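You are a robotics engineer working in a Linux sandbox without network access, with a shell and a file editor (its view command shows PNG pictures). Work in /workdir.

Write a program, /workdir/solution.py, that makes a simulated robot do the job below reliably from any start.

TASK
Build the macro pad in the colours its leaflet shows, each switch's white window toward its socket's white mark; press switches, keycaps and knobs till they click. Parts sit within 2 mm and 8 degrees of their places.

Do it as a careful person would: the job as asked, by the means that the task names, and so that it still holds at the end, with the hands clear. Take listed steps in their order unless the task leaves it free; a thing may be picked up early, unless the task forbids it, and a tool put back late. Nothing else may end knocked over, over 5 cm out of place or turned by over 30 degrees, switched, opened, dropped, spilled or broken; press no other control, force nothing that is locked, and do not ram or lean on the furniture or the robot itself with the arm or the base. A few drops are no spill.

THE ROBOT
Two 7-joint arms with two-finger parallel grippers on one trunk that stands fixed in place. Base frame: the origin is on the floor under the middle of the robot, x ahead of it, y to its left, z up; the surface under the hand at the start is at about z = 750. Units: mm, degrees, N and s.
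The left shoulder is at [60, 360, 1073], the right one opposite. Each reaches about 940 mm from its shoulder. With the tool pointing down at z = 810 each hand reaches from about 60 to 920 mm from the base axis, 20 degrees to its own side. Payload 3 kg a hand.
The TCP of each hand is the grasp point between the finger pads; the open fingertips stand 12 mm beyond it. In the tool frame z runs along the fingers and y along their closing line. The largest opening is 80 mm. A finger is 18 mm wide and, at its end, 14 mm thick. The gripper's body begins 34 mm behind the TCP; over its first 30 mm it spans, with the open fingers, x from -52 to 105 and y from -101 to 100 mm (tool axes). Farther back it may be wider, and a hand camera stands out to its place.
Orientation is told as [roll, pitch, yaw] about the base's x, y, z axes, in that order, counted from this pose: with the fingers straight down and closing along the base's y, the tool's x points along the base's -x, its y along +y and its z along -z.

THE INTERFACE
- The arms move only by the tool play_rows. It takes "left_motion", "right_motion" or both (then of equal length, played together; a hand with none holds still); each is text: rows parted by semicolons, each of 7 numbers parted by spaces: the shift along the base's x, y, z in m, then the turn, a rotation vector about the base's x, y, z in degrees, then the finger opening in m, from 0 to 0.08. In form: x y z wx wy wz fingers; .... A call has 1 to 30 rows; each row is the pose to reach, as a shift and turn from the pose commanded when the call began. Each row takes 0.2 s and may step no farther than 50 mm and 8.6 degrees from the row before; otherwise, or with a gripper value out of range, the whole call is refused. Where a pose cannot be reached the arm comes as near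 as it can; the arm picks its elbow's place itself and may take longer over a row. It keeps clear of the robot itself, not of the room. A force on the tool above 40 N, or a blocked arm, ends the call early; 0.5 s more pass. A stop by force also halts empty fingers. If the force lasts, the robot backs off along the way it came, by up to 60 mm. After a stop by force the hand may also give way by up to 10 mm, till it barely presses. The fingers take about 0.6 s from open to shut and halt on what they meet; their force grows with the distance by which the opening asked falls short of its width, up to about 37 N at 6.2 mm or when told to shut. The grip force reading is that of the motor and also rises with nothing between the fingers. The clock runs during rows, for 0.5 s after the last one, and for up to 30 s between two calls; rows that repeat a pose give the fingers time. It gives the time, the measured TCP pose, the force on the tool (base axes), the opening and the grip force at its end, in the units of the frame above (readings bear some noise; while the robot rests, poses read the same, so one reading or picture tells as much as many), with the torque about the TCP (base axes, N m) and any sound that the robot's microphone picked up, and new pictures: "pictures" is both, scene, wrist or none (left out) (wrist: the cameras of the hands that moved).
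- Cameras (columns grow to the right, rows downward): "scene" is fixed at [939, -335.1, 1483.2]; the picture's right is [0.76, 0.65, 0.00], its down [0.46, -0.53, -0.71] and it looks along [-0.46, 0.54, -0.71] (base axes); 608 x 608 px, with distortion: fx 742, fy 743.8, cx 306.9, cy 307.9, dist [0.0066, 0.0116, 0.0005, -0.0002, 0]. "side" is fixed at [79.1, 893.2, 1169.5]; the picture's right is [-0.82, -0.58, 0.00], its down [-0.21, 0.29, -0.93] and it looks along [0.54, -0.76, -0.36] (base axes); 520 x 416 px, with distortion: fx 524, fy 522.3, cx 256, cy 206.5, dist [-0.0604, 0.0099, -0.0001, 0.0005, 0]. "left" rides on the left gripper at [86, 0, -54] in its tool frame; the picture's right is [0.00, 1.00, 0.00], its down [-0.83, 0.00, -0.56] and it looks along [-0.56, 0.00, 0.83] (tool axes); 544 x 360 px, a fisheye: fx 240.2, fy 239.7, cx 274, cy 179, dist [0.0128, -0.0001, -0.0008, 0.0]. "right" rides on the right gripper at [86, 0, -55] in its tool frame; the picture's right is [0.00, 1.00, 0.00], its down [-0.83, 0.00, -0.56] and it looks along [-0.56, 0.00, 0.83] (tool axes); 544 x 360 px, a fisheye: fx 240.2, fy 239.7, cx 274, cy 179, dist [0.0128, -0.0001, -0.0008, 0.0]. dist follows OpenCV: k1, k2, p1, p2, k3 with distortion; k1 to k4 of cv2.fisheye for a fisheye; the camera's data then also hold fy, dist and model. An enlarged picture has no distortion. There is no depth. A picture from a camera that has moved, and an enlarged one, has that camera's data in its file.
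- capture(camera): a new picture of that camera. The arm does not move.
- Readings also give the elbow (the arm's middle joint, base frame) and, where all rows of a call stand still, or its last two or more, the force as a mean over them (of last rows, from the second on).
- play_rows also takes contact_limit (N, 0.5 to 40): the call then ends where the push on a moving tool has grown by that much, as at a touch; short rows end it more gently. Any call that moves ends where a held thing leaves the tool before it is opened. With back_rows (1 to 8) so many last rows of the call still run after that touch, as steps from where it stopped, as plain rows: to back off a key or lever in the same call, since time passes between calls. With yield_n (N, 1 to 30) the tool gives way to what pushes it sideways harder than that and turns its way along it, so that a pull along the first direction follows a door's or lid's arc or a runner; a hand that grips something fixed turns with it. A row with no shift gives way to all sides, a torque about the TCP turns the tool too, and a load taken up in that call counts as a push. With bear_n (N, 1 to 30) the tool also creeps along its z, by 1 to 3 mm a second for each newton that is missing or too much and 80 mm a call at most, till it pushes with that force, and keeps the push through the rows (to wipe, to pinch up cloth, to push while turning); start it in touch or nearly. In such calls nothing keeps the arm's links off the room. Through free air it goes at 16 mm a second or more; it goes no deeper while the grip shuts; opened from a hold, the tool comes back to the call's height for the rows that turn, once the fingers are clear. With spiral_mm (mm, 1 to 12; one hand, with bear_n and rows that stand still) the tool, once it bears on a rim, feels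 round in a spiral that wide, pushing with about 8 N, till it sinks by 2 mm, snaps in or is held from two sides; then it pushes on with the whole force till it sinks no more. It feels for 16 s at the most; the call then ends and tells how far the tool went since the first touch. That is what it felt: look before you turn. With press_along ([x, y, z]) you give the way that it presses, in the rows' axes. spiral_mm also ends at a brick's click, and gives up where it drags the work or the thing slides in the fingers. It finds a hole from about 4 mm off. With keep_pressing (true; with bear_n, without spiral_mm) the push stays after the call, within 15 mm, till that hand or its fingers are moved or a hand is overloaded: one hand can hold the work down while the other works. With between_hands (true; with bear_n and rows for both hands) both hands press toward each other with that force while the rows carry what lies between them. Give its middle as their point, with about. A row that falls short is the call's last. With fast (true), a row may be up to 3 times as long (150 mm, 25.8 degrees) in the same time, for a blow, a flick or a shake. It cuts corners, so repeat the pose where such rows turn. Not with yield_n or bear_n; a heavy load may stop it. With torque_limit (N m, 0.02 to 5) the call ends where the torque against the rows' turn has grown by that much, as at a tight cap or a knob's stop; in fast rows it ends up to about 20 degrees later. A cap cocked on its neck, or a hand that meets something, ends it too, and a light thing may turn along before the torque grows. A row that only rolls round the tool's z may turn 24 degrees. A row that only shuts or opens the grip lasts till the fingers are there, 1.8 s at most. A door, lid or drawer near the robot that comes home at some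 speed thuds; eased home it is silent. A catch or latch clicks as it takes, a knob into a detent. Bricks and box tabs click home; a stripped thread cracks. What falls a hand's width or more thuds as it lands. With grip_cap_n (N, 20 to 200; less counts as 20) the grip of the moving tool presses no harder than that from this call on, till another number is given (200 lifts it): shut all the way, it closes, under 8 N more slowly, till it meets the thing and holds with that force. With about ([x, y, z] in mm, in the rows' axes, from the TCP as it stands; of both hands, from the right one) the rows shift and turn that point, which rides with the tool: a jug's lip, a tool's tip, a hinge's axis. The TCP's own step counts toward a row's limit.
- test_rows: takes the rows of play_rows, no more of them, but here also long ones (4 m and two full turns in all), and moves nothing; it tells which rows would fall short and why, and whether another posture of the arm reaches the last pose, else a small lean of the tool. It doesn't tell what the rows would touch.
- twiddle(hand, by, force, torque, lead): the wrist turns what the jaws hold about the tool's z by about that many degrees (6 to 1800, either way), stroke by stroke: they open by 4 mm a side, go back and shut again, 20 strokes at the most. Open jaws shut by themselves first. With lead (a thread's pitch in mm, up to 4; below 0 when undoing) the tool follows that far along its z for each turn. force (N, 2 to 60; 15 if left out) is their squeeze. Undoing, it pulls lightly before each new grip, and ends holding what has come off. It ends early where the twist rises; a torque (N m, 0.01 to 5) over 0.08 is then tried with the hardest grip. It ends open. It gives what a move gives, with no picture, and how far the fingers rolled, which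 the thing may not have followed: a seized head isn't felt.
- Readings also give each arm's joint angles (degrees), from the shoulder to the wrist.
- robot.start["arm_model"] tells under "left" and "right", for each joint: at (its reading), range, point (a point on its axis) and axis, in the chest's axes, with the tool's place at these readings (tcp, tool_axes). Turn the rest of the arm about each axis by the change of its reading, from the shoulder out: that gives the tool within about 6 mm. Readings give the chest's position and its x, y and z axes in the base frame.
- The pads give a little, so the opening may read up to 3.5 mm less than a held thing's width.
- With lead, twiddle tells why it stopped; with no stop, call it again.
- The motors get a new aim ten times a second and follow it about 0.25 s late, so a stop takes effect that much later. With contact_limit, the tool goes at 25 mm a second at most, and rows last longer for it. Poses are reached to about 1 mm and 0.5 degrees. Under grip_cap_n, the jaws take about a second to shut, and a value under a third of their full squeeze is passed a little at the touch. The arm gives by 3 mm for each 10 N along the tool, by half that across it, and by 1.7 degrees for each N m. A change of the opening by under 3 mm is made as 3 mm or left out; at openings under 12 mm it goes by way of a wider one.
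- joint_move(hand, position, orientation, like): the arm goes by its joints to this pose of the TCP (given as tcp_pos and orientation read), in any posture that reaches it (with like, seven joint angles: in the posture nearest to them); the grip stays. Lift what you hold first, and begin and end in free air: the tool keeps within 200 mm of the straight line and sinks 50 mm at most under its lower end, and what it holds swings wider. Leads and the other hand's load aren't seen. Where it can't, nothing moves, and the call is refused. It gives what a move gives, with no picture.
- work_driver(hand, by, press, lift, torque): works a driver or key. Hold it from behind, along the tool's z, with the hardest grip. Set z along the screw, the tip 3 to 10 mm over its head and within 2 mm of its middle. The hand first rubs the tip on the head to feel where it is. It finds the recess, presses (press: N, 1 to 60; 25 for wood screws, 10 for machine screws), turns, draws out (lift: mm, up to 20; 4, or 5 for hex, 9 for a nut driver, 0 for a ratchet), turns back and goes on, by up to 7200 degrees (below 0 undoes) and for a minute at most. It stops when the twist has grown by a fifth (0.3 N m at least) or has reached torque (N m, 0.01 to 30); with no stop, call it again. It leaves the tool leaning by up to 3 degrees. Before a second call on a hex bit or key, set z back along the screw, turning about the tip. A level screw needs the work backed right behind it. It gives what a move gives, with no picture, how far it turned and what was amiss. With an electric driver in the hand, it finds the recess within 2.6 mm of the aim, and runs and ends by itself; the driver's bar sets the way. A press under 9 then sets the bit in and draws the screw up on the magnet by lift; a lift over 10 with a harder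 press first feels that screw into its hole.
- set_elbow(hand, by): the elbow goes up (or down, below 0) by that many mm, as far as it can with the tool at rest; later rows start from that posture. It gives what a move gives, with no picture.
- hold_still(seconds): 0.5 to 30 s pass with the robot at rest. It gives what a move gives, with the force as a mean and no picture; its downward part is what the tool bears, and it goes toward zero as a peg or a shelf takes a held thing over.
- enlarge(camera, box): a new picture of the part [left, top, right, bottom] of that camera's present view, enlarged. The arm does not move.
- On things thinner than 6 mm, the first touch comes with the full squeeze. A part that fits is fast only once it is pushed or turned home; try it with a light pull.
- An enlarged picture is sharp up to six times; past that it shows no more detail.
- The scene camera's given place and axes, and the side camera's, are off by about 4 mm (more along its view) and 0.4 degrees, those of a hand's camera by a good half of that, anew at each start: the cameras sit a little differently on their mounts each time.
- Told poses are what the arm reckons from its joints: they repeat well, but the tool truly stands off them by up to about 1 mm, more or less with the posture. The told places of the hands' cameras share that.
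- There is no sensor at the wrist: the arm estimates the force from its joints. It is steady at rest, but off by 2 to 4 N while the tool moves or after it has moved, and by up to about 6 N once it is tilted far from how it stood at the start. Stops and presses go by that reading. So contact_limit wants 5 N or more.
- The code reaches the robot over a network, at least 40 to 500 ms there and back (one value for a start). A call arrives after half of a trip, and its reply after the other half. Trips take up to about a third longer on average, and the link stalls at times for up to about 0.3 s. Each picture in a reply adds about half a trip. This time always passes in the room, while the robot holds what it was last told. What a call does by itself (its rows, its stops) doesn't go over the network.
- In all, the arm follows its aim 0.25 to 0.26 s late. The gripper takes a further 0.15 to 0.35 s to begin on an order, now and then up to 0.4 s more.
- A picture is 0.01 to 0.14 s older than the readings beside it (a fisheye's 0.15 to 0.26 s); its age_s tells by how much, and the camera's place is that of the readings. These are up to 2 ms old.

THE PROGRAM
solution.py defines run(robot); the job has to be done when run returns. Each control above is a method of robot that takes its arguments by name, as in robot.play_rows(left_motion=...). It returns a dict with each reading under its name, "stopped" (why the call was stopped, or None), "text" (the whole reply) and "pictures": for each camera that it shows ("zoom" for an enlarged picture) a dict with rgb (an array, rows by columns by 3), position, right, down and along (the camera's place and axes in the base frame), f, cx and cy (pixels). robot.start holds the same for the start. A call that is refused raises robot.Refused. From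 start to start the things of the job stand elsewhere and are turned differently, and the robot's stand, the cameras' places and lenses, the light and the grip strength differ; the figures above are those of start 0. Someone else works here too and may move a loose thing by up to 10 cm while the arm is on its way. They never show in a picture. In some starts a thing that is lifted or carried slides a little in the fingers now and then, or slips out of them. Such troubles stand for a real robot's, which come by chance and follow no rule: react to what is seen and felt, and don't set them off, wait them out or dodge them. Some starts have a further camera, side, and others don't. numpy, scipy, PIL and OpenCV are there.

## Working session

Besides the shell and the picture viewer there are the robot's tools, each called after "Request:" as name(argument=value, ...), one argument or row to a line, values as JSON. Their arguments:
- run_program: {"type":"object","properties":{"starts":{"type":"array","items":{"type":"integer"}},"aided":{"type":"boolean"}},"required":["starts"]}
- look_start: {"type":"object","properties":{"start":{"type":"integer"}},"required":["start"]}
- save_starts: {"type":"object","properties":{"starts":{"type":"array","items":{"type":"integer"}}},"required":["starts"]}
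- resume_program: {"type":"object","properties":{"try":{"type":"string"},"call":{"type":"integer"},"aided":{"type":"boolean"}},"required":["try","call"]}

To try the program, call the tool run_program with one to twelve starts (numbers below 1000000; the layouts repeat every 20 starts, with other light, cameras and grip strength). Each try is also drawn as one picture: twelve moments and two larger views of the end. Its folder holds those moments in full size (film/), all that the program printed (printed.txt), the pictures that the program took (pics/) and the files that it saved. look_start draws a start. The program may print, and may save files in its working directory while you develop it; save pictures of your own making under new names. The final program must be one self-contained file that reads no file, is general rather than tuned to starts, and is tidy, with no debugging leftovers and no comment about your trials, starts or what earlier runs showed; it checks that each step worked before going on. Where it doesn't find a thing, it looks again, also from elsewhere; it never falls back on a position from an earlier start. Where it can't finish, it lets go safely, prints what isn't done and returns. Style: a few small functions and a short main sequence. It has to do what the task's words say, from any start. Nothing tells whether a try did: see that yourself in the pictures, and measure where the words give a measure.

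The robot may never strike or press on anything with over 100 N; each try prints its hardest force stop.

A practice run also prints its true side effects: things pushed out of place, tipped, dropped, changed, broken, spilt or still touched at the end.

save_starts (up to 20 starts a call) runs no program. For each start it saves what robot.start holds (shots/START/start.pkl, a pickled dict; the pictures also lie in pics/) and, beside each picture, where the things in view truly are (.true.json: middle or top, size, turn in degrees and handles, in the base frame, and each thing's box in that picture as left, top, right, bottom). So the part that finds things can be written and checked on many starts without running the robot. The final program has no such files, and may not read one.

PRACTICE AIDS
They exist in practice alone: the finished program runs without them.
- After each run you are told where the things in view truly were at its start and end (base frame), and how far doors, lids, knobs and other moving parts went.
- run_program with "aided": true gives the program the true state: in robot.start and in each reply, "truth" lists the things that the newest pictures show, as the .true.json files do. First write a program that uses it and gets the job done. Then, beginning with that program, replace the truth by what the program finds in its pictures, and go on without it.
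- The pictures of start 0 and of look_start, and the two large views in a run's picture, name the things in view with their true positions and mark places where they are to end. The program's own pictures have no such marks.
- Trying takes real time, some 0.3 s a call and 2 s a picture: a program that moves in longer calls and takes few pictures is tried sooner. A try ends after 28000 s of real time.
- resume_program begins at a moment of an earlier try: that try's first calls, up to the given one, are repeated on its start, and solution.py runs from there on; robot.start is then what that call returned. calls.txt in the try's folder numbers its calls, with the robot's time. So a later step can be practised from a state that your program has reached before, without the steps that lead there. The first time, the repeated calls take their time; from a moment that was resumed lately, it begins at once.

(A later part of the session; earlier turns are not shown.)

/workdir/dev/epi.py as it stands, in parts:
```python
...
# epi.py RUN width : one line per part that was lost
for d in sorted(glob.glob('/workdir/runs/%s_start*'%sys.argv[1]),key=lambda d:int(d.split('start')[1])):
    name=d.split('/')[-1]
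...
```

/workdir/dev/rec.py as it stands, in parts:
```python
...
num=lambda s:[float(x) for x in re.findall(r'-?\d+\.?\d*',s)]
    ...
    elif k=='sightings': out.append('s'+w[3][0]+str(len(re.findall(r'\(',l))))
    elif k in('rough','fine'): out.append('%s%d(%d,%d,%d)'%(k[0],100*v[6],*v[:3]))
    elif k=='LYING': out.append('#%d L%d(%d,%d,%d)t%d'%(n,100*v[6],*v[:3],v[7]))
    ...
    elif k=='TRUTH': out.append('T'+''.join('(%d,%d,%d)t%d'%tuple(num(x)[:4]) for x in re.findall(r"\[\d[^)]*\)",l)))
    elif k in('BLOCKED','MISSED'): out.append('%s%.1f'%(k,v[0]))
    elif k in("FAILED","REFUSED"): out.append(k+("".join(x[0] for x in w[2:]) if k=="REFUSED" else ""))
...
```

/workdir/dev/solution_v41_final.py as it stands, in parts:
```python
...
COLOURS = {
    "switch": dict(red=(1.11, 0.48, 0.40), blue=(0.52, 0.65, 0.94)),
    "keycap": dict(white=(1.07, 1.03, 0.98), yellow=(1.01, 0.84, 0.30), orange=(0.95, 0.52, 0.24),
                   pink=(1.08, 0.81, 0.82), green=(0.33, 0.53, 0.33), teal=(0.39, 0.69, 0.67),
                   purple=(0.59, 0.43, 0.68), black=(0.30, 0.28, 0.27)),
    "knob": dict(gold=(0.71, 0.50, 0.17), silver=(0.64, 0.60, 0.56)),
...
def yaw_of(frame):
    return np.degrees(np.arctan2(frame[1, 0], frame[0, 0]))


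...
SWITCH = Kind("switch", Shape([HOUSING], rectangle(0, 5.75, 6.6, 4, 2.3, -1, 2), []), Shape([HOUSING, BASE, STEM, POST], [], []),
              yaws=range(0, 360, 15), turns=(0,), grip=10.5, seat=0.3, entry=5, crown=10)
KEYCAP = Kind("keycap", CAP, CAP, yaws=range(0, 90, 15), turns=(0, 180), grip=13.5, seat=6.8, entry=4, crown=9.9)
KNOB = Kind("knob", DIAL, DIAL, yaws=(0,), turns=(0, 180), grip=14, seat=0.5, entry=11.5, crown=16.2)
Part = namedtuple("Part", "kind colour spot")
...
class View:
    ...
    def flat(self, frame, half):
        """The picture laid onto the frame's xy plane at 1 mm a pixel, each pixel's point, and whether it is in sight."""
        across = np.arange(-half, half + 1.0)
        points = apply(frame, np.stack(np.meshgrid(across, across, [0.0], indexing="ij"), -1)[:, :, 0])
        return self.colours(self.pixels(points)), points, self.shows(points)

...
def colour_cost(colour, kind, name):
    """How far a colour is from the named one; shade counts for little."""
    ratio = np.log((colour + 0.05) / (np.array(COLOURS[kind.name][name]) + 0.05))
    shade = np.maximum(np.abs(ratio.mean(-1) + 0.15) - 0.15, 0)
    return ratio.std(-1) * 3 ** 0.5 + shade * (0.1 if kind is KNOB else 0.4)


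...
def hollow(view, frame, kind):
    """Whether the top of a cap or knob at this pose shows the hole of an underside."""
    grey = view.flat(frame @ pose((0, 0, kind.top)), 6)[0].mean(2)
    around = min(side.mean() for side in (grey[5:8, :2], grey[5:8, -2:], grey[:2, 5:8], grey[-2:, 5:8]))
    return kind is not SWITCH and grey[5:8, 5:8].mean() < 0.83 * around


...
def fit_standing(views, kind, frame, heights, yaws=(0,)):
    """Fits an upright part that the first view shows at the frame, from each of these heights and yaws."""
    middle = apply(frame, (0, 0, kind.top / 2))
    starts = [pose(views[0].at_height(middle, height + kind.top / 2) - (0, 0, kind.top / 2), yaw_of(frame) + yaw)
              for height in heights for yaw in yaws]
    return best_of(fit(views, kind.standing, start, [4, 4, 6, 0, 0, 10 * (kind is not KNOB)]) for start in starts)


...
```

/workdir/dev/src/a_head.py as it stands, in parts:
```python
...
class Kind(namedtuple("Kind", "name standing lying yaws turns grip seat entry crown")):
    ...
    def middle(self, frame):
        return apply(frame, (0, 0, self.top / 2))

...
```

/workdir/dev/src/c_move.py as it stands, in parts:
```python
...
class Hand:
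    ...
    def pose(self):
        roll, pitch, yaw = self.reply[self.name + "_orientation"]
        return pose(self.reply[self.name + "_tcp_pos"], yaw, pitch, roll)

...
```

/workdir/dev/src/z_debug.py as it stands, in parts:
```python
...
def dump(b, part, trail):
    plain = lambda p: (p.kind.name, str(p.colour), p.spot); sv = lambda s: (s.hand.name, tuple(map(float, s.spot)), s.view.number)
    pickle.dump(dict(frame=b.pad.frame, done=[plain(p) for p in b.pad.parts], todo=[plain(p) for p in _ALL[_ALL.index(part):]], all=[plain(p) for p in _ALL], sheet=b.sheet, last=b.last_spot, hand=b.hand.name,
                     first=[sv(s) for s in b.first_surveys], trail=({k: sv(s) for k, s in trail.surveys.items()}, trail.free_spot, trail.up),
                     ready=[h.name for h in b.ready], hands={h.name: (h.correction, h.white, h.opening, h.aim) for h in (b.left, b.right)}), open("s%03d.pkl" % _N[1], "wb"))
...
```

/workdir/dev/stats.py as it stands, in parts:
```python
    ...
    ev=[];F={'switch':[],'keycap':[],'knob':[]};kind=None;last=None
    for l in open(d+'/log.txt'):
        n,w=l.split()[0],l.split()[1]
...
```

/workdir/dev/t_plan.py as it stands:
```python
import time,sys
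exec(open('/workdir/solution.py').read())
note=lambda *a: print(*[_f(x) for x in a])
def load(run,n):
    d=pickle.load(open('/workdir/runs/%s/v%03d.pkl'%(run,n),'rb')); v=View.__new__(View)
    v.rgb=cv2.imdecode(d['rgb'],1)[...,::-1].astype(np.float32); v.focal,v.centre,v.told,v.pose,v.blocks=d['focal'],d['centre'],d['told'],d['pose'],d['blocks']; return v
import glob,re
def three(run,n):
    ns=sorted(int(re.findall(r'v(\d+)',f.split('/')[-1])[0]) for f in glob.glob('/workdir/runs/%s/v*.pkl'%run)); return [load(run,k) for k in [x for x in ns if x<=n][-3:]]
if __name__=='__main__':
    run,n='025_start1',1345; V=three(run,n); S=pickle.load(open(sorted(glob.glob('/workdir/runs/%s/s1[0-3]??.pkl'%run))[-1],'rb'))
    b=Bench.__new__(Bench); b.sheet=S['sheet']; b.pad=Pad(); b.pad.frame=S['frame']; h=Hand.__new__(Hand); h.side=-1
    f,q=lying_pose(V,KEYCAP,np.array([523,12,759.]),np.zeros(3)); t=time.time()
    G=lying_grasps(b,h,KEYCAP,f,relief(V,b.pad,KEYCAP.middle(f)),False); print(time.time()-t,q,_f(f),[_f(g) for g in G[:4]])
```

Request:
run_program(
  starts=[204,1,5,10],
  aided=true,
)

```text
start 204: the program ran to its end; ended at 2122 s after 986 calls; force stops 0; side effects: none; picture: runs/027_start204/film.png
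truly, at the start (base frame, mm): macro pad case middle [533.0, 191.0, 767.0], turned -167.0 degrees; red key switch middle [621.0, 530.0, 788.0], turned -90.0 degrees; white keycap middle [569.0, 14.0, 779.0], turned -90.0 degrees; red key switch middle [569.0, 480.0, 788.0], turned -90.0 degrees; yellow keycap middle [621.0, -35.0, 779.0], turned -90.0 degrees; red key switch middle [621.0, 430.0, 788.0], turned -90.0 degrees; orange keycap middle [569.0, -84.0, 779.0], turned -90.0 degrees; red key switch middle [569.0, 380.0, 788.0], turned -90.0 degrees; pink keycap middle [621.0, 63.0, 779.0], turned -90.0 degrees; blue key switch middle [569.0, 530.0, 788.0], turned -90.0 degrees; green keycap middle [621.0, -84.0, 779.0], turned -90.0 degrees; blue key switch middle [621.0, 480.0, 788.0], turned -90.0 degrees; teal keycap middle [569.0, 63.0, 779.0], turned -90.0 degrees; blue key switch middle [569.0, 430.0, 788.0], turned -90.0 degrees; purple keycap middle [621.0, 14.0, 779.0], turned -90.0 degrees; blue key switch middle [621.0, 380.0, 788.0], turned -90.0 degrees
truly, at the end (base frame, mm): macro pad case middle [533.0, 191.0, 767.0], turned -167.0 degrees; red key switch middle [543.0, 175.0, 774.0], turned -167.0 degrees; white keycap middle [569.0, 14.0, 779.0], turned -90.0 degrees; red key switch middle [569.0, 181.0, 774.0], turned -167.0 degrees; yellow keycap middle [621.0, -35.0, 779.0], turned -90.0 degrees; red key switch middle [596.0, 187.0, 774.0], turned -167.0 degrees; orange keycap middle [569.0, -84.0, 779.0], turned -90.0 degrees; red key switch middle [517.0, 169.0, 774.0], turned -167.0 degrees; pink keycap middle [621.0, 63.0, 779.0], turned -90.0 degrees; blue key switch middle [375.0, 44.0, 758.0], turned 125.0 degrees; green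 keycap middle [621.0, -84.0, 779.0], turned -90.0 degrees; blue key switch middle [368.0, -48.0, 759.0], turned -55.0 degrees; teal keycap middle [569.0, 63.0, 779.0], turned -90.0 degrees; blue key switch middle [561.0, 216.0, 774.0], turned -167.0 degrees; purple keycap middle [621.0, 14.0, 779.0], turned -90.0 degrees; blue key switch middle [588.0, 222.0, 774.0], turned -168.0 degrees
FAILED the blue switch could not be fitted
FAILED the blue switch could not be fitted
The macro pad is built.

start 1: the program ran to its end; ended at 2750 s after 1495 calls; force stops 0; side effects: none; picture: runs/027_start1/film.png
truly, at the start (base frame, mm): macro pad case middle [513.0, 109.0, 767.0], turned 112.0 degrees; red key switch middle [571.0, 430.0, 788.0], turned -90.0 degrees; white keycap middle [519.0, -86.0, 779.0], turned -90.0 degrees; red key switch middle [519.0, 380.0, 788.0], turned -90.0 degrees; yellow keycap middle [571.0, -135.0, 779.0], turned -90.0 degrees; red key switch middle [571.0, 330.0, 788.0], turned -90.0 degrees; orange keycap middle [519.0, -184.0, 779.0], turned -90.0 degrees; red key switch middle [519.0, 280.0, 788.0], turned -90.0 degrees; pink keycap middle [571.0, -37.0, 779.0], turned -90.0 degrees; blue key switch middle [519.0, 430.0, 788.0], turned -90.0 degrees; green keycap middle [571.0, -184.0, 779.0], turned -90.0 degrees; blue key switch middle [571.0, 380.0, 788.0], turned -90.0 degrees; teal keycap middle [519.0, -37.0, 779.0], turned -90.0 degrees; blue key switch middle [519.0, 330.0, 788.0], turned -90.0 degrees; purple keycap middle [571.0, -86.0, 779.0], turned -90.0 degrees; blue key switch middle [571.0, 280.0, 788.0], turned -90.0 degrees
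truly, at the end (base frame, mm): macro pad case middle [514.0, 108.0, 767.0], turned 112.0 degrees; red key switch middle [510.0, 71.0, 774.0], turned 112.0 degrees; white keycap middle [520.0, 46.0, 784.0], turned 21.0 degrees; red key switch middle [520.0, 46.0, 774.0], turned 112.0 degrees; yellow keycap middle [510.0, 71.0, 784.0], turned 22.0 degrees; red key switch middle [500.0, 96.0, 774.0], turned 112.0 degrees; orange keycap middle [500.0, 96.0, 784.0], turned -68.0 degrees; red key switch middle [490.0, 121.0, 774.0], turned 111.0 degrees; pink keycap middle [490.0, 121.0, 784.0], turned 21.0 degrees; blue key switch middle [533.0, 109.0, 774.0], turned 111.0 degrees; green keycap middle [553.0, 59.0, 784.0], turned -69.0 degrees; blue key switch middle [553.0, 59.0, 774.0], turned 111.0 degrees; teal keycap middle [543.0, 84.0, 784.0], turned 112.0 degrees; blue key switch middle [523.0, 135.0, 774.0], turned 112.0 degrees; purple keycap middle [533.0, 109.0, 784.0], turned -68.0 degrees; blue key switch middle [543.0, 84.0, 774.0], turned 112.0 degrees
The macro pad is built.

start 5: the program ran to its end; ended at 1481 s after 813 calls; force stops 0; side effects: none; picture: runs/027_start5/film.png
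truly, at the start (base frame, mm): macro pad case middle [613.0, 219.0, 767.0], turned -104.0 degrees; red key switch middle [671.0, 530.0, 788.0], turned -90.0 degrees; white keycap middle [619.0, 14.0, 779.0], turned -90.0 degrees; red key switch middle [619.0, 480.0, 788.0], turned -90.0 degrees; yellow keycap middle [671.0, -35.0, 779.0], turned -90.0 degrees; red key switch middle [671.0, 430.0, 788.0], turned -90.0 degrees; orange keycap middle [619.0, -84.0, 779.0], turned -90.0 degrees; red key switch middle [619.0, 380.0, 788.0], turned -90.0 degrees; pink keycap middle [671.0, 63.0, 779.0], turned -90.0 degrees; blue key switch middle [619.0, 530.0, 788.0], turned -90.0 degrees; green keycap middle [671.0, -84.0, 779.0], turned -90.0 degrees; blue key switch middle [671.0, 480.0, 788.0], turned -90.0 degrees; teal keycap middle [619.0, 63.0, 779.0], turned -90.0 degrees; blue key switch middle [619.0, 430.0, 788.0], turned -90.0 degrees; purple keycap middle [671.0, 14.0, 779.0], turned -90.0 degrees; blue key switch middle [671.0, 380.0, 788.0], turned -90.0 degrees
truly, at the end (base frame, mm): macro pad case middle [613.0, 217.0, 767.0], turned -103.0 degrees; red key switch middle [626.0, 193.0, 774.0], turned -103.0 degrees; white keycap middle [644.0, 272.0, 784.0], turned 167.0 degrees; red key switch middle [632.0, 219.0, 774.0], turned -103.0 degrees; yellow keycap middle [638.0, 245.0, 784.0], turned 166.0 degrees; red key switch middle [638.0, 245.0, 774.0], turned -103.0 degrees; orange keycap middle [632.0, 219.0, 784.0], turned 167.0 degrees; red key switch middle [644.0, 272.0, 774.0], turned -103.0 degrees; pink keycap middle [626.0, 193.0, 784.0], turned 167.0 degrees; blue key switch middle [609.0, 280.0, 774.0], turned -103.0 degrees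; green keycap middle [609.0, 280.0, 784.0], turned 166.0 degrees; blue key switch middle [603.0, 254.0, 774.0], turned -103.0 degrees; teal keycap middle [603.0, 254.0, 784.0], turned -103.0 degrees; blue key switch middle [591.0, 201.0, 774.0], turned -103.0 degrees; purple keycap middle [597.0, 228.0, 784.0], turned -103.0 degrees; blue key switch middle [597.0, 228.0, 774.0], turned -103.0 degrees
The macro pad is built.

start 10: the program ran to its end; ended at 1627 s after 964 calls; force stops 1, the hardest at 53 N; side effects: none; picture: runs/027_start10/film.png
truly, at the start (base frame, mm): macro pad case middle [462.0, 126.0, 767.0], turned -61.0 degrees; red key switch middle [572.0, 436.0, 788.0], turned -90.0 degrees; white keycap middle [519.0, -86.0, 779.0], turned -90.0 degrees; red key switch middle [520.0, 386.0, 788.0], turned -90.0 degrees; yellow keycap middle [571.0, -135.0, 779.0], turned -90.0 degrees; red key switch middle [571.0, 336.0, 788.0], turned -90.0 degrees; orange keycap middle [519.0, -184.0, 779.0], turned -90.0 degrees; red key switch middle [519.0, 286.0, 788.0], turned -90.0 degrees; pink keycap middle [571.0, -37.0, 779.0], turned -90.0 degrees; blue key switch middle [520.0, 436.0, 788.0], turned -90.0 degrees; green keycap middle [571.0, -184.0, 779.0], turned -90.0 degrees; blue key switch middle [572.0, 386.0, 788.0], turned -90.0 degrees; teal keycap middle [519.0, -37.0, 779.0], turned -90.0 degrees; blue key switch middle [519.0, 336.0, 788.0], turned -90.0 degrees; purple keycap middle [571.0, -86.0, 779.0], turned -90.0 degrees; blue key switch middle [571.0, 286.0, 788.0], turned -90.0 degrees
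truly, at the end (base frame, mm): macro pad case middle [423.0, 179.0, 767.0], turned -54.0 degrees; red key switch middle [418.0, 217.0, 774.0], turned -55.0 degrees; white keycap middle [403.0, 239.0, 784.0], turned -144.0 degrees; red key switch middle [403.0, 239.0, 774.0], turned -54.0 degrees; yellow keycap middle [418.0, 217.0, 784.0], turned 36.0 degrees; red key switch middle [434.0, 195.0, 774.0], turned -54.0 degrees; orange keycap middle [434.0, 195.0, 784.0], turned 36.0 degrees; red key switch middle [450.0, 173.0, 774.0], turned -54.0 degrees; pink keycap middle [450.0, 173.0, 784.0], turned -54.0 degrees; blue key switch middle [421.0, 152.0, 774.0], turned -55.0 degrees; green keycap middle [373.0, 218.0, 784.0], turned -54.0 degrees; blue key switch middle [405.0, 174.0, 774.0], turned -55.0 degrees; teal keycap middle [389.0, 196.0, 784.0], turned -55.0 degrees; blue key switch middle [389.0, 196.0, 774.0], turned -54.0 degrees; purple keycap middle [405.0, 174.0, 784.0], turned 125.0 degrees; blue key switch middle [373.0, 218.0, 774.0], turned -55.0 degrees
The macro pad is built.
```

```bash
cd /workdir/dev && python - <<'EOF'
s=open('rec.py').read()
s=s.replace("""elif k=='sightings': out.append('s'+w[3][0]+str(len(re.findall(r'\\(',l))))""","""elif k=='sightings': out.append('s'+w[3][0]+(str(len(re.findall(r'\\(',l))) if w[3][0]=='t' else '/'.join(re.findall(r'\\((-?\\d+),',l)[:4])))""")
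s=s.replace("""elif k in('rough','fine'): out.append('%s%d(%d,%d,%d)'%(k[0],100*v[6],*v[:3]))""","""elif k in('rough','fine'): out.append('%s%d'%(k[0],100*v[6]))""")
s=s.replace("""out.append('T'+''.join('(%d,%d,%d)t%d'%tuple(num(x)[:4]) for x in re.findall(r"\\[\\d[^)]*\\)",l)))""","""out.append('T'+''.join('t%d'%num(x)[3] for x in re.findall(r"\\[\\d[^)]*\\)",l)))""")
s=s.replace("""r'#\\d+ = \\w+ st\\d r\\d+\\S+ f\\d+\\S+ t-?[\\d.]+ CLICK ?'""","""r'#\\d+ = \\w+ st\\d r\\d+ f\\d+ t-?[\\d.]+ CLICK ?|#\\d+ = \\w+ st\\d r\\d+ f\\d+ LOSE ?'""")
s=s.replace("out.append('%s%.1f'%(k,v[0]))","out.append('%s%.1f'%(k[0],v[0]))")
open('rec.py','w').write(s)
EOF
for s in 204 1; do echo == $s; python rec.py 027_start$s 0 99999 260; done
```

```text
== 204
!#9 right hand out of reach, app 
#79 = redsw sn39/13/12/6 #92 L64(569,180,775)t170 Tt0t0 TURN p0>52 !#103 stopped in row 13 (left hand 
#105 = redsw sn34/28/5 #120 L73(381,29,758)t90 Tt90 TURN p52>-33 
#132 = redsw sn38/37/18/16 #147 L72(374,44,759)t170 Tt0 TURN p-33>52 
#158 = redsw sn38/37/16/15 #173 L67(364,55,757)t90 Tt90 TURN p52>-33 
#183 = redsw sn37/36/25/24 #198 L71(374,44,761)t7 Tt0 f77 t1.4 CLICK 
#236 = redsw sn48/27 #248 L72(598,488,789)t90 Tt90 TURN p0>52 
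#261 = redsw sn40/35/28/4 #276 L73(367,55,759)t35 Tt38 TURN p-8>27 
#286 = redsw sn61/37/28 #301 L69(368,51,760)t5 Tt0 f78 t1.1 CLICK 
#338 = redsw sn33 #350 L68(558,268,758)t90 Tt90 TURN p0>52 
#364 = redsw sn44/37/11/10 #379 L66(361,63,757)t90 Tt90 TURN p-33>52 
#391 = redsw sn63/34 #406 L72(365,56,761)t5 Tt0 f83 t1.6 CLICK 
#500 = bluesw sn60 #513 L65(534,209,778)t34 Tt0t0 TURN p0>33 
#526 = bluesw sn47/28/6/5 #541 L71(372,47,757)t90 Tt90 TURN p52>-33 
#553 = bluesw sn62/45/4 #568 L74(373,44,759)t173 Tt0 TURN p52>-33 
#578 = bluesw sn48/36/5/4 #593 L64(374,45,757)t89 Tt90 TURN p-33>52 
#605 = bluesw sn64/46/4 #620 L75(366,55,759)t172 Tt0 TURN p52>-33 
#632 = bluesw sn49/34/6/5 #647 L67(373,44,758)t88 Tt90 TURN p-33>52 
#658 = bluesw sn66/47/7/5 #673 L62(366,57,759)t174 Tt0 TURN p52>-33 
#683 = bluesw sn47/37/6/5 #698 L70(373,44,758)t88 Tt90 TURN p-33>52 
#708 = bluesw sn63/46/4 #723 L68(365,57,759)t172 Tt0 TURN p52>-33 FAILED 
#733 = bluesw st1 r54 st5 r64 st3 r48 st0 sn48/37/37/21 #768 L75(621,465,789)t75 Tt75 TURN p0>-33 
#780 = bluesw sn42 #791 L69(371,-52,760)t35 Tt38 TURN p27>-8 
#802 = bluesw sn31/14/10/7 #813 L70(370,-50,761)t10 Tt0 TURN p0>10 
#824 = bluesw sn36 #835 L69(368,-46,761)t8 Tt0 TURN p0>8 
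#847 = bluesw sn33/5/5/4 #858 L67(367,-47,761)t9 Tt0 TURN p0>9 
#868 = bluesw sn35 #879 L66(368,-46,761)t9 Tt0 TURN p0>9 
#891 = bluesw sn31/18/16/12 #902 L75(368,-48,761)t0 Tt0 f90 LOSE 
#911 = bluesw sn63/58/4 #923 L64(446,94,762)t27 Tt0 TURN p0>27 
#934 = bluesw sn22/8/6/5 #947 L67(374,-55,757)t90 Tt90 TURN p52>-33 
#957 = bluesw sn33/12/12/11 #970 L67(374,-55,761)t9 Tt0 TURN p0>10 FAILED
== 1

#80 = redsw sn35 #92 L60(524,132,778)t113 Tt57 TURN p0>-33 
#106 = redsw sn38/23/11/8 #121 L73(339,51,757)t89 Tt90 !#122 left hand out of reach, appr !#123 left hand out of reach, appr B60.2 !#124 left hand out of reach, appr !#126 left hand out of reach, appr B49.4 TURN p0>52 
#139 = redsw sn37/33/7/6 #154 L60(337,53,757)t5 Tt38 f50 #166 L61(337,53,758)t7 Tt38 TURN p0>0 
#176 = redsw sn37/33/7/7 #191 L69(339,51,759)t32 Tt38 TURN p-7>25 
#203 = redsw sn62/60/8/6 #218 L71(338,52,761)t0 Tt0 f90 t1.2 CLICK 
#239 = redsw st5 r91 f75 t5.3 t1.8 CLICK 
#268 = redsw st1 r86 f74 t2.4 t2.4 CLICK 
#317 = bluesw sn37 #329 L61(588,348,788)t89 Tt90 TURN p0>-33 
#342 = bluesw sn44/42/26/22 #357 L64(344,41,757)t87 Tt90 TURN p52>-33 
#369 = bluesw sn63/56/12/9 #384 L75(344,41,761)t5 Tt0 f84 t4.6 t2.4 CLICK 
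#428 = bluesw sn32/10/9/7 #440 L73(492,149,781)t34 Tt146 REFUSEDFFF #446 L70(571,281,791)t39 Tt0 TURN p0>12 
#460 = bluesw sn66/56/32/9 #475 L74(338,52,762)t6 Tt0 f85 t1.2 CLICK 
#515 = bluesw sn31 #527 L64(532,108,779)t29 Tt35t0 B4.7 TURN p0>-24 
#541 = bluesw sn70/44/6/4 #556 L63(340,46,762)t8 Tt0 TURN p13>5 
#569 = bluesw sn64/51/15/13 #584 L72(340,48,761)t9 Tt0 TURN p0>-8 
#596 = bluesw sn63/49/10/7 #611 L69(341,49,761)t2 Tt0 f87 t1.7 CLICK 
#631 = bluesw st0 st5 st0 st1 r66 sn32/27/15/7 #662 L71(492,150,778)t148 Tt146 B7.1 TURN p0>52 
#675 = bluesw sn44/12/10/8 #686 L65(332,60,756)t89 Tt90 TURN p-33>52 !#694 stopped in row 3 (left hand) 
#698 = bluesw sn25/7/4/-93 #709 L66(327,70,756)t89 Tt90 TURN p-33>52 
#721 = bluesw sn61/8/7/7 #732 L64(335,56,761)t10 Tt0 TURN p0>10 
#742 = bluesw sn61/7 #753 L63(338,52,760)t9 Tt0 TURN p0>9 
#763 = bluesw sn64/7/6 #774 L61(338,51,760)t6 Tt0 f85 LOSE 
#786 = bluesw sn61/8/7/7 #800 L68(337,51,761)t4 Tt0 f77 B2.2 #815 L64(338,52,760)t2 Tt0 TURN p0>0 
#827 = bluesw sn64/12/6/5 #840 L65(340,50,761)t5 Tt0 f76 t1.1 CLICK 
#960 = pinkke sn9/6 #973 L70(572,-35,777)t6 Tt0 f74 t1.0 CLICK 
#1009 = greenke sn81/54/6/5 #1022 L72(554,59,784)t3 Tt0 f82 t1.2 CLICK 
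#1064 = tealke sn78/55/6/6 #1078 L75(543,-49,780)t174 Tt180 TURN p0>52 
#1091 = tealke sn72/68/6 #1108 L77(332,60,757)t177 Tt180 TURN p52>-33 
#1120 = tealke sn46/45/-95 #1137 L66(347,39,758)t93 Tt92 TURN p52>-33 
#1149 = tealke sn75/74/-95 #1166 L71(344,41,754)t4 Tt0 f81 t1.4 CLICK 
#1203 = purpleke sn80/76/12/7 #1216 L75(552,15,756)t172 Tt180 B28.9 B28.7 B28.8 B28.9 B29.1 B28.6 B28.6 B28.8 #1266 L65(553,15,753)t169 Tt180 B29.3 B29.4 B29.3 B29.1 B29.3 B29.2 B29.3 TURN p0>-33 
#1313 = purpleke sn82/81/60/21 #1330 L70(348,34,756)t178 Tt180 TURN p-33>52 
#1342 = purpleke sn64/52/28/9 #1359 L65(332,58,758)t90 Tt92 TURN p-33>52 
#1369 = purpleke sn81/73/72/10 #1386 L76(337,54,753)t3 Tt0 f87 t1.5 CLICK 
```

```bash
cd /workdir/dev && for s in 5 10; do echo == $s; python rec.py 027_start$s 0 99999 260; done
```

```text
== 5

#116 = redsw sn42 #128 L74(625,193,777)t4 Tt0t0 f83 t1.3 CLICK 
#354 = pinkke sn79 #366 L89(633,163,777)t1 Tt0 f84 B11.1 #378 L87(633,163,777)t2 Tt0 TURN p0>0 
#390 = pinkke sn88 #405 L89(369,-50,754)t2 Tt0 f87 t1.6 CLICK 
#442 = greenke sn85/69/4 #454 L88(632,136,777)t1 Tt0 f93 t2.1 CLICK 
#476 = tealke !#479 left hand out of reach, appr st2 r91 f90 LOSE 
#494 = tealke !#497 left hand out of reach, appr sn83/5/5 #506 L90(603,253,785)t2 Tt0 f89 t1.5 CLICK 
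#543 = purpleke sn82/81 #555 L72(705,159,757)t165 T TURN p0>-33 
#568 = purpleke sn67/5/4 #583 L87(381,-65,757)t178 Tt147 TURN p-33>52 
#596 = purpleke sn57 #611 L73(362,-40,759)t91 Tt92 TURN p-33>52 
#622 = purpleke sn69/4/4/4 #637 L85(364,-41,754)t5 Tt0 f49 #647 L25(372,-21,794)t97 T #653 L56(291,71,756)t92 T REFUSEDFFF #659 L53(186,-112,758)t2 T REFUSEDFFF #665 L52(293,123,752)t49 T REFUSEDFFF st3 st1 st0 st1 sn84/83/79/27 #687 L90(395,3,755)t2 Tt0 f86 t
#749 = goldkn sn88/7/6 #761 L67(619,-15,782)t0 T f71 t1.5 CLICK 
#782 = silverkn st6 !#787 left hand out of reach, appr r79 f72 t1.8 CLICK
== 10

#58 = redsw sn39/33/4 #70 L66(404,241,778)t72 Tt71 TURN p0>52 
#83 = redsw sn36/32/21/10 #98 L75(358,7,757)t75 Tt75 TURN p-28>46 
#110 = redsw sn38/37/21/7 #125 L72(366,6,762)t7 Tt0 f81 t1.4 CLICK 
#188 = redsw sn36/6 #200 L76(435,195,777)t2 Tt0t0 f85 t1.4 CLICK 
#291 = bluesw sn43/27/7/6 #303 L47(464,340,751)t128 Tt146 TURN p0>52 
#315 = bluesw sn29/28/18/14 #330 L74(367,-5,756)t144 Tt146 TURN p-33>52 
#342 = bluesw sn32/32/6/6 #357 L84(361,10,758)t89 Tt90 TURN p-33>52 
#369 = bluesw sn43/39/20/17 #384 L69(365,6,760)t3 Tt0 f88 t2.2 CLICK 
#422 = bluesw sn42/36/25/25 #434 L57(404,174,774)t101 Tt99t0 B2.8 TURN p0>52 
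#446 = bluesw sn39/34/26/19 #461 L83(371,-12,758)t75 Tt75 TURN p47>-28 
#473 = bluesw sn37/35/27/26 #488 L79(373,-5,761)t7 Tt0 f92 t1.0 CLICK 
#507 = bluesw st2 r86 f79 t3.1 t1.2 CLICK 
#640 = pinkke sn74 #654 L70(496,97,754)t1 Tt0 f86 t1.2 CLICK 
#716 = tealke sn43 #730 L76(420,138,781)t137 Tt137 TURN p0>52 
#743 = tealke sn64/61/14/4 #760 L73(365,7,759)t90 Tt92 TURN p-33>52 
#772 = tealke sn83/78/15/6 #789 L84(366,7,754)t4 Tt0 f84 t1.6 !#807 heard: snap', 'stopped in ro CLICK 
#826 = purpleke sn85/60/14/6 #839 L83(356,98,754)t1 Tt0 f90 t1.9 CLICK 
#927 = silverkn sn38/9/5/4 #939 L70(568,-223,782)t0 T f73 t0.8 CLICK
```

```bash
cd /workdir/dev && cat > t_up.py <<'EOF'
from t_plan import *
K=dict(switch=SWITCH,keycap=KEYCAP,knob=KNOB)
def studies(runs):
    for d in sorted(sum([glob.glob('/workdir/runs/%s_start*'%r) for r in runs],[])):
        run=d.split('/')[-1]
        Q={int(l.split()[0][1:]):float(l.split(']')[1].split()[0]) for l in open(d+'/log.txt') if ' LYING ' in l}
        for n in sorted(Q):
            Y=pickle.load(open(d+'/y%03d.pkl'%n,'rb')); part=Part(K[Y['part'][0]],*Y['part'][1:]); m=part.kind.middle(Y['found'])
            T=pickle.load(open(d+'/v%03d.pkl'%n,'rb'))['truth'] or []
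            T=[t for t in T if part.colour in t['name'] and part.kind.name in t['name'] and np.linalg.norm(np.array(t['centre'])-m)<10]
            yield run,n,Y,part,Q[n],(T[0] if T else None)
if __name__=='__main__':
    R=[]
    for run,n,Y,part,q,t in studies(sys.argv[1:]):
        kind=part.kind; V=three(run,n); f=Y['found']; m=kind.middle(f)
        s,qs=fit_standing(V,kind,pose(m-(0,0,kind.top/2),yaw_of(f)),[m[2]-kind.top/2],kind.yaws)
        col=V[0].flat(pose(m),7)[0].mean((0,1))/Y['white']
        R.append((kind.name,int(t.get('tilt') or 0) if t else -1,int(np.degrees(np.arccos(min(f[2,2],1)))),int(100*q),int(100*qs),int(hollow(V[0],s,kind)),'%s:%d'%(run[9:],n),[int(100*colour_cost(col,kind,c)) for c in [part.colour]+([c for c in COLOURS['switch'] if c!=part.colour] if kind is SWITCH else [])]))
    pickle.dump(R,open('up.pkl','wb'))
    for k in K:
        for up in (1,0):
            print(k,'upright' if up else 'not'); print('  '+' '.join('T%d/t%d:q%d,s%d%s%s'%(r[1],r[2],r[3],r[4],'h'*r[5],str(r[7]).replace(' ','')) for r in sorted(R) if r[0]==k and (0<=r[1]<4)==up))
EOF
time python t_up.py 027
```

```text
switch upright
  T0/t0:q71,s81[9,108] T0/t0:q75,s78[6,105] T0/t2:q64,s61[2,106] T0/t2:q69,s76[4,105] T0/t2:q76,s79[6,104] T0/t3:q69,s75[3,113] T0/t4:q68,s75[1,106] T0/t4:q74,s81[9,99] T0/t5:q65,s67[3,106] T0/t5:q69,s75[4,105] T0/t5:q72,s83[4,114] T0/t5:q75,s72[5,102] T0/t6:q61,s67[1,107] T0/t6:q74,s77[8,100] T0/t7:q71,s78[2,113] T0/t7:q72,s71[4,102] T0/t7:q79,s85[2,108] T0/t8:q63,s59[8,99] T0/t8:q69,s72[6,105] T0/t9:q63,s66[1,106] T0/t9:q66,s72[6,105] T0/t9:q67,s66[3,105] T0/t9:q67,s69[6,106] T0/t9:q72,s66[7,100] T0/t10:q64,s75[2,106] T0/t10:q70,s72[6,105] T0/t27:q64,s74[7,102] T0/t34:q65,s76[8,100] T0/t39:q70,s66[20,108] T0/t170:q64,s70[16,116] T0/t170:q72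,s81[5,104] T0/t172:q68,s72[8,99] T0/t172:q75,s88[8,99] T0/t173:q74,s89[8,99] T0/t174:q62,s68[8,99]
switch not
  T35/t29:q64,s51[11,108] T38/t5:q60,s51[15,100] T38/t7:q61,s53[17,101] T38/t32:q69,s51[15,97] T38/t35:q69,s51[9,112] T38/t35:q73,s53[13,94] T57/t113:q60,s46[35,98] T71/t72:q66,s42[11,108] T75/t75:q75,s48[21,108] T75/t75:q75,s50[8,120] T75/t75:q83,s44[10,99] T90/t87:q64,s37[12,110] T90/t88:q67,s48[12,110] T90/t88:q70,s43[11,109] T90/t89:q61,s42[20,95] T90/t89:q64,s46[10,110] T90/t89:q65,s40[9,112] T90/t89:q66,s39[8,111] T90/t89:q71,s44[23,113] T90/t89:q73,s41[21,93] T90/t89:q84,s45[5,102] T90/t90:q66,s46[28,106] T90/t90:q67,s44[15,120] T90/t90:q67,s45[24,116] T90/t90:q68,s48[25,90] T90/t90:q72,s48[30,85] T90/t90:q73,s45[15,114] T99/t101:q57,s46[20,123] T146/t34:q73,s45[90,100] T146/t128:q47,s47[28,113] T146/t144:q74,s49[31,97] T146/t148:q71,s48[76,93]
keycap upright
  T0/t1:q70,s67[7] T0/t1:q83,s81[6] T0/t1:q88,s87[1] T0/t1:q89,s87[11] T0/t2:q87,s84[9] T0/t2:q89,s85[3] T0/t2:q90,s87[17] T0/t2:q90,s88[2] T0/t3:q72,s71[2] T0/t3:q76,s73[1] T0/t4:q71,s68[6] T0/t4:q84,s68[9] T0/t5:q85,s81[9] T0/t6:q70,s73[8]
keycap not
  T-1/t2:q53,s47[40] T-1/t49:q52,s49[34] T-1/t92:q56,s50[33] T-1/t97:q25,s18[33] T-1/t165:q72,s77h[3] T92/t90:q65,s33[1] T92/t90:q73,s38[6] T92/t91:q73,s33[8] T92/t93:q66,s32[5] T137/t137:q76,s44[21] T147/t178:q87,s85h[9] T180/t169:q65,s74h[3] T180/t172:q75,s80h[3] T180/t174:q75,s66h[10] T180/t177:q77,s73h[8] T180/t178:q70,s70h[1]
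knob upright
  
knob not
  T-1/t0:q67,s66[8] T-1/t0:q70,s67[3]
real	0m48.795s
user	0m48.292s
sys	0m0.245s
```

```bash
cd /workdir/dev && python - <<'EOF'
import cv2,numpy as np,glob
fs=[f for f in sorted(glob.glob('/workdir/runs/027_start10/o*_pair.jpg')) if 423<=int(f.split('/o')[-1].split('_')[0])<=432 or 447<=int(f.split('/o')[-1].split('_')[0])<=456]
print([f[-14:] for f in fs])
cv2.imwrite('m.png',np.vstack([cv2.imread(f) for f in fs[:3]]))
EOF
```

```text
['/o426_pair.jpg', '/o428_pair.jpg', '/o451_pair.jpg', '/o453_pair.jpg', '/o455_pair.jpg']
```

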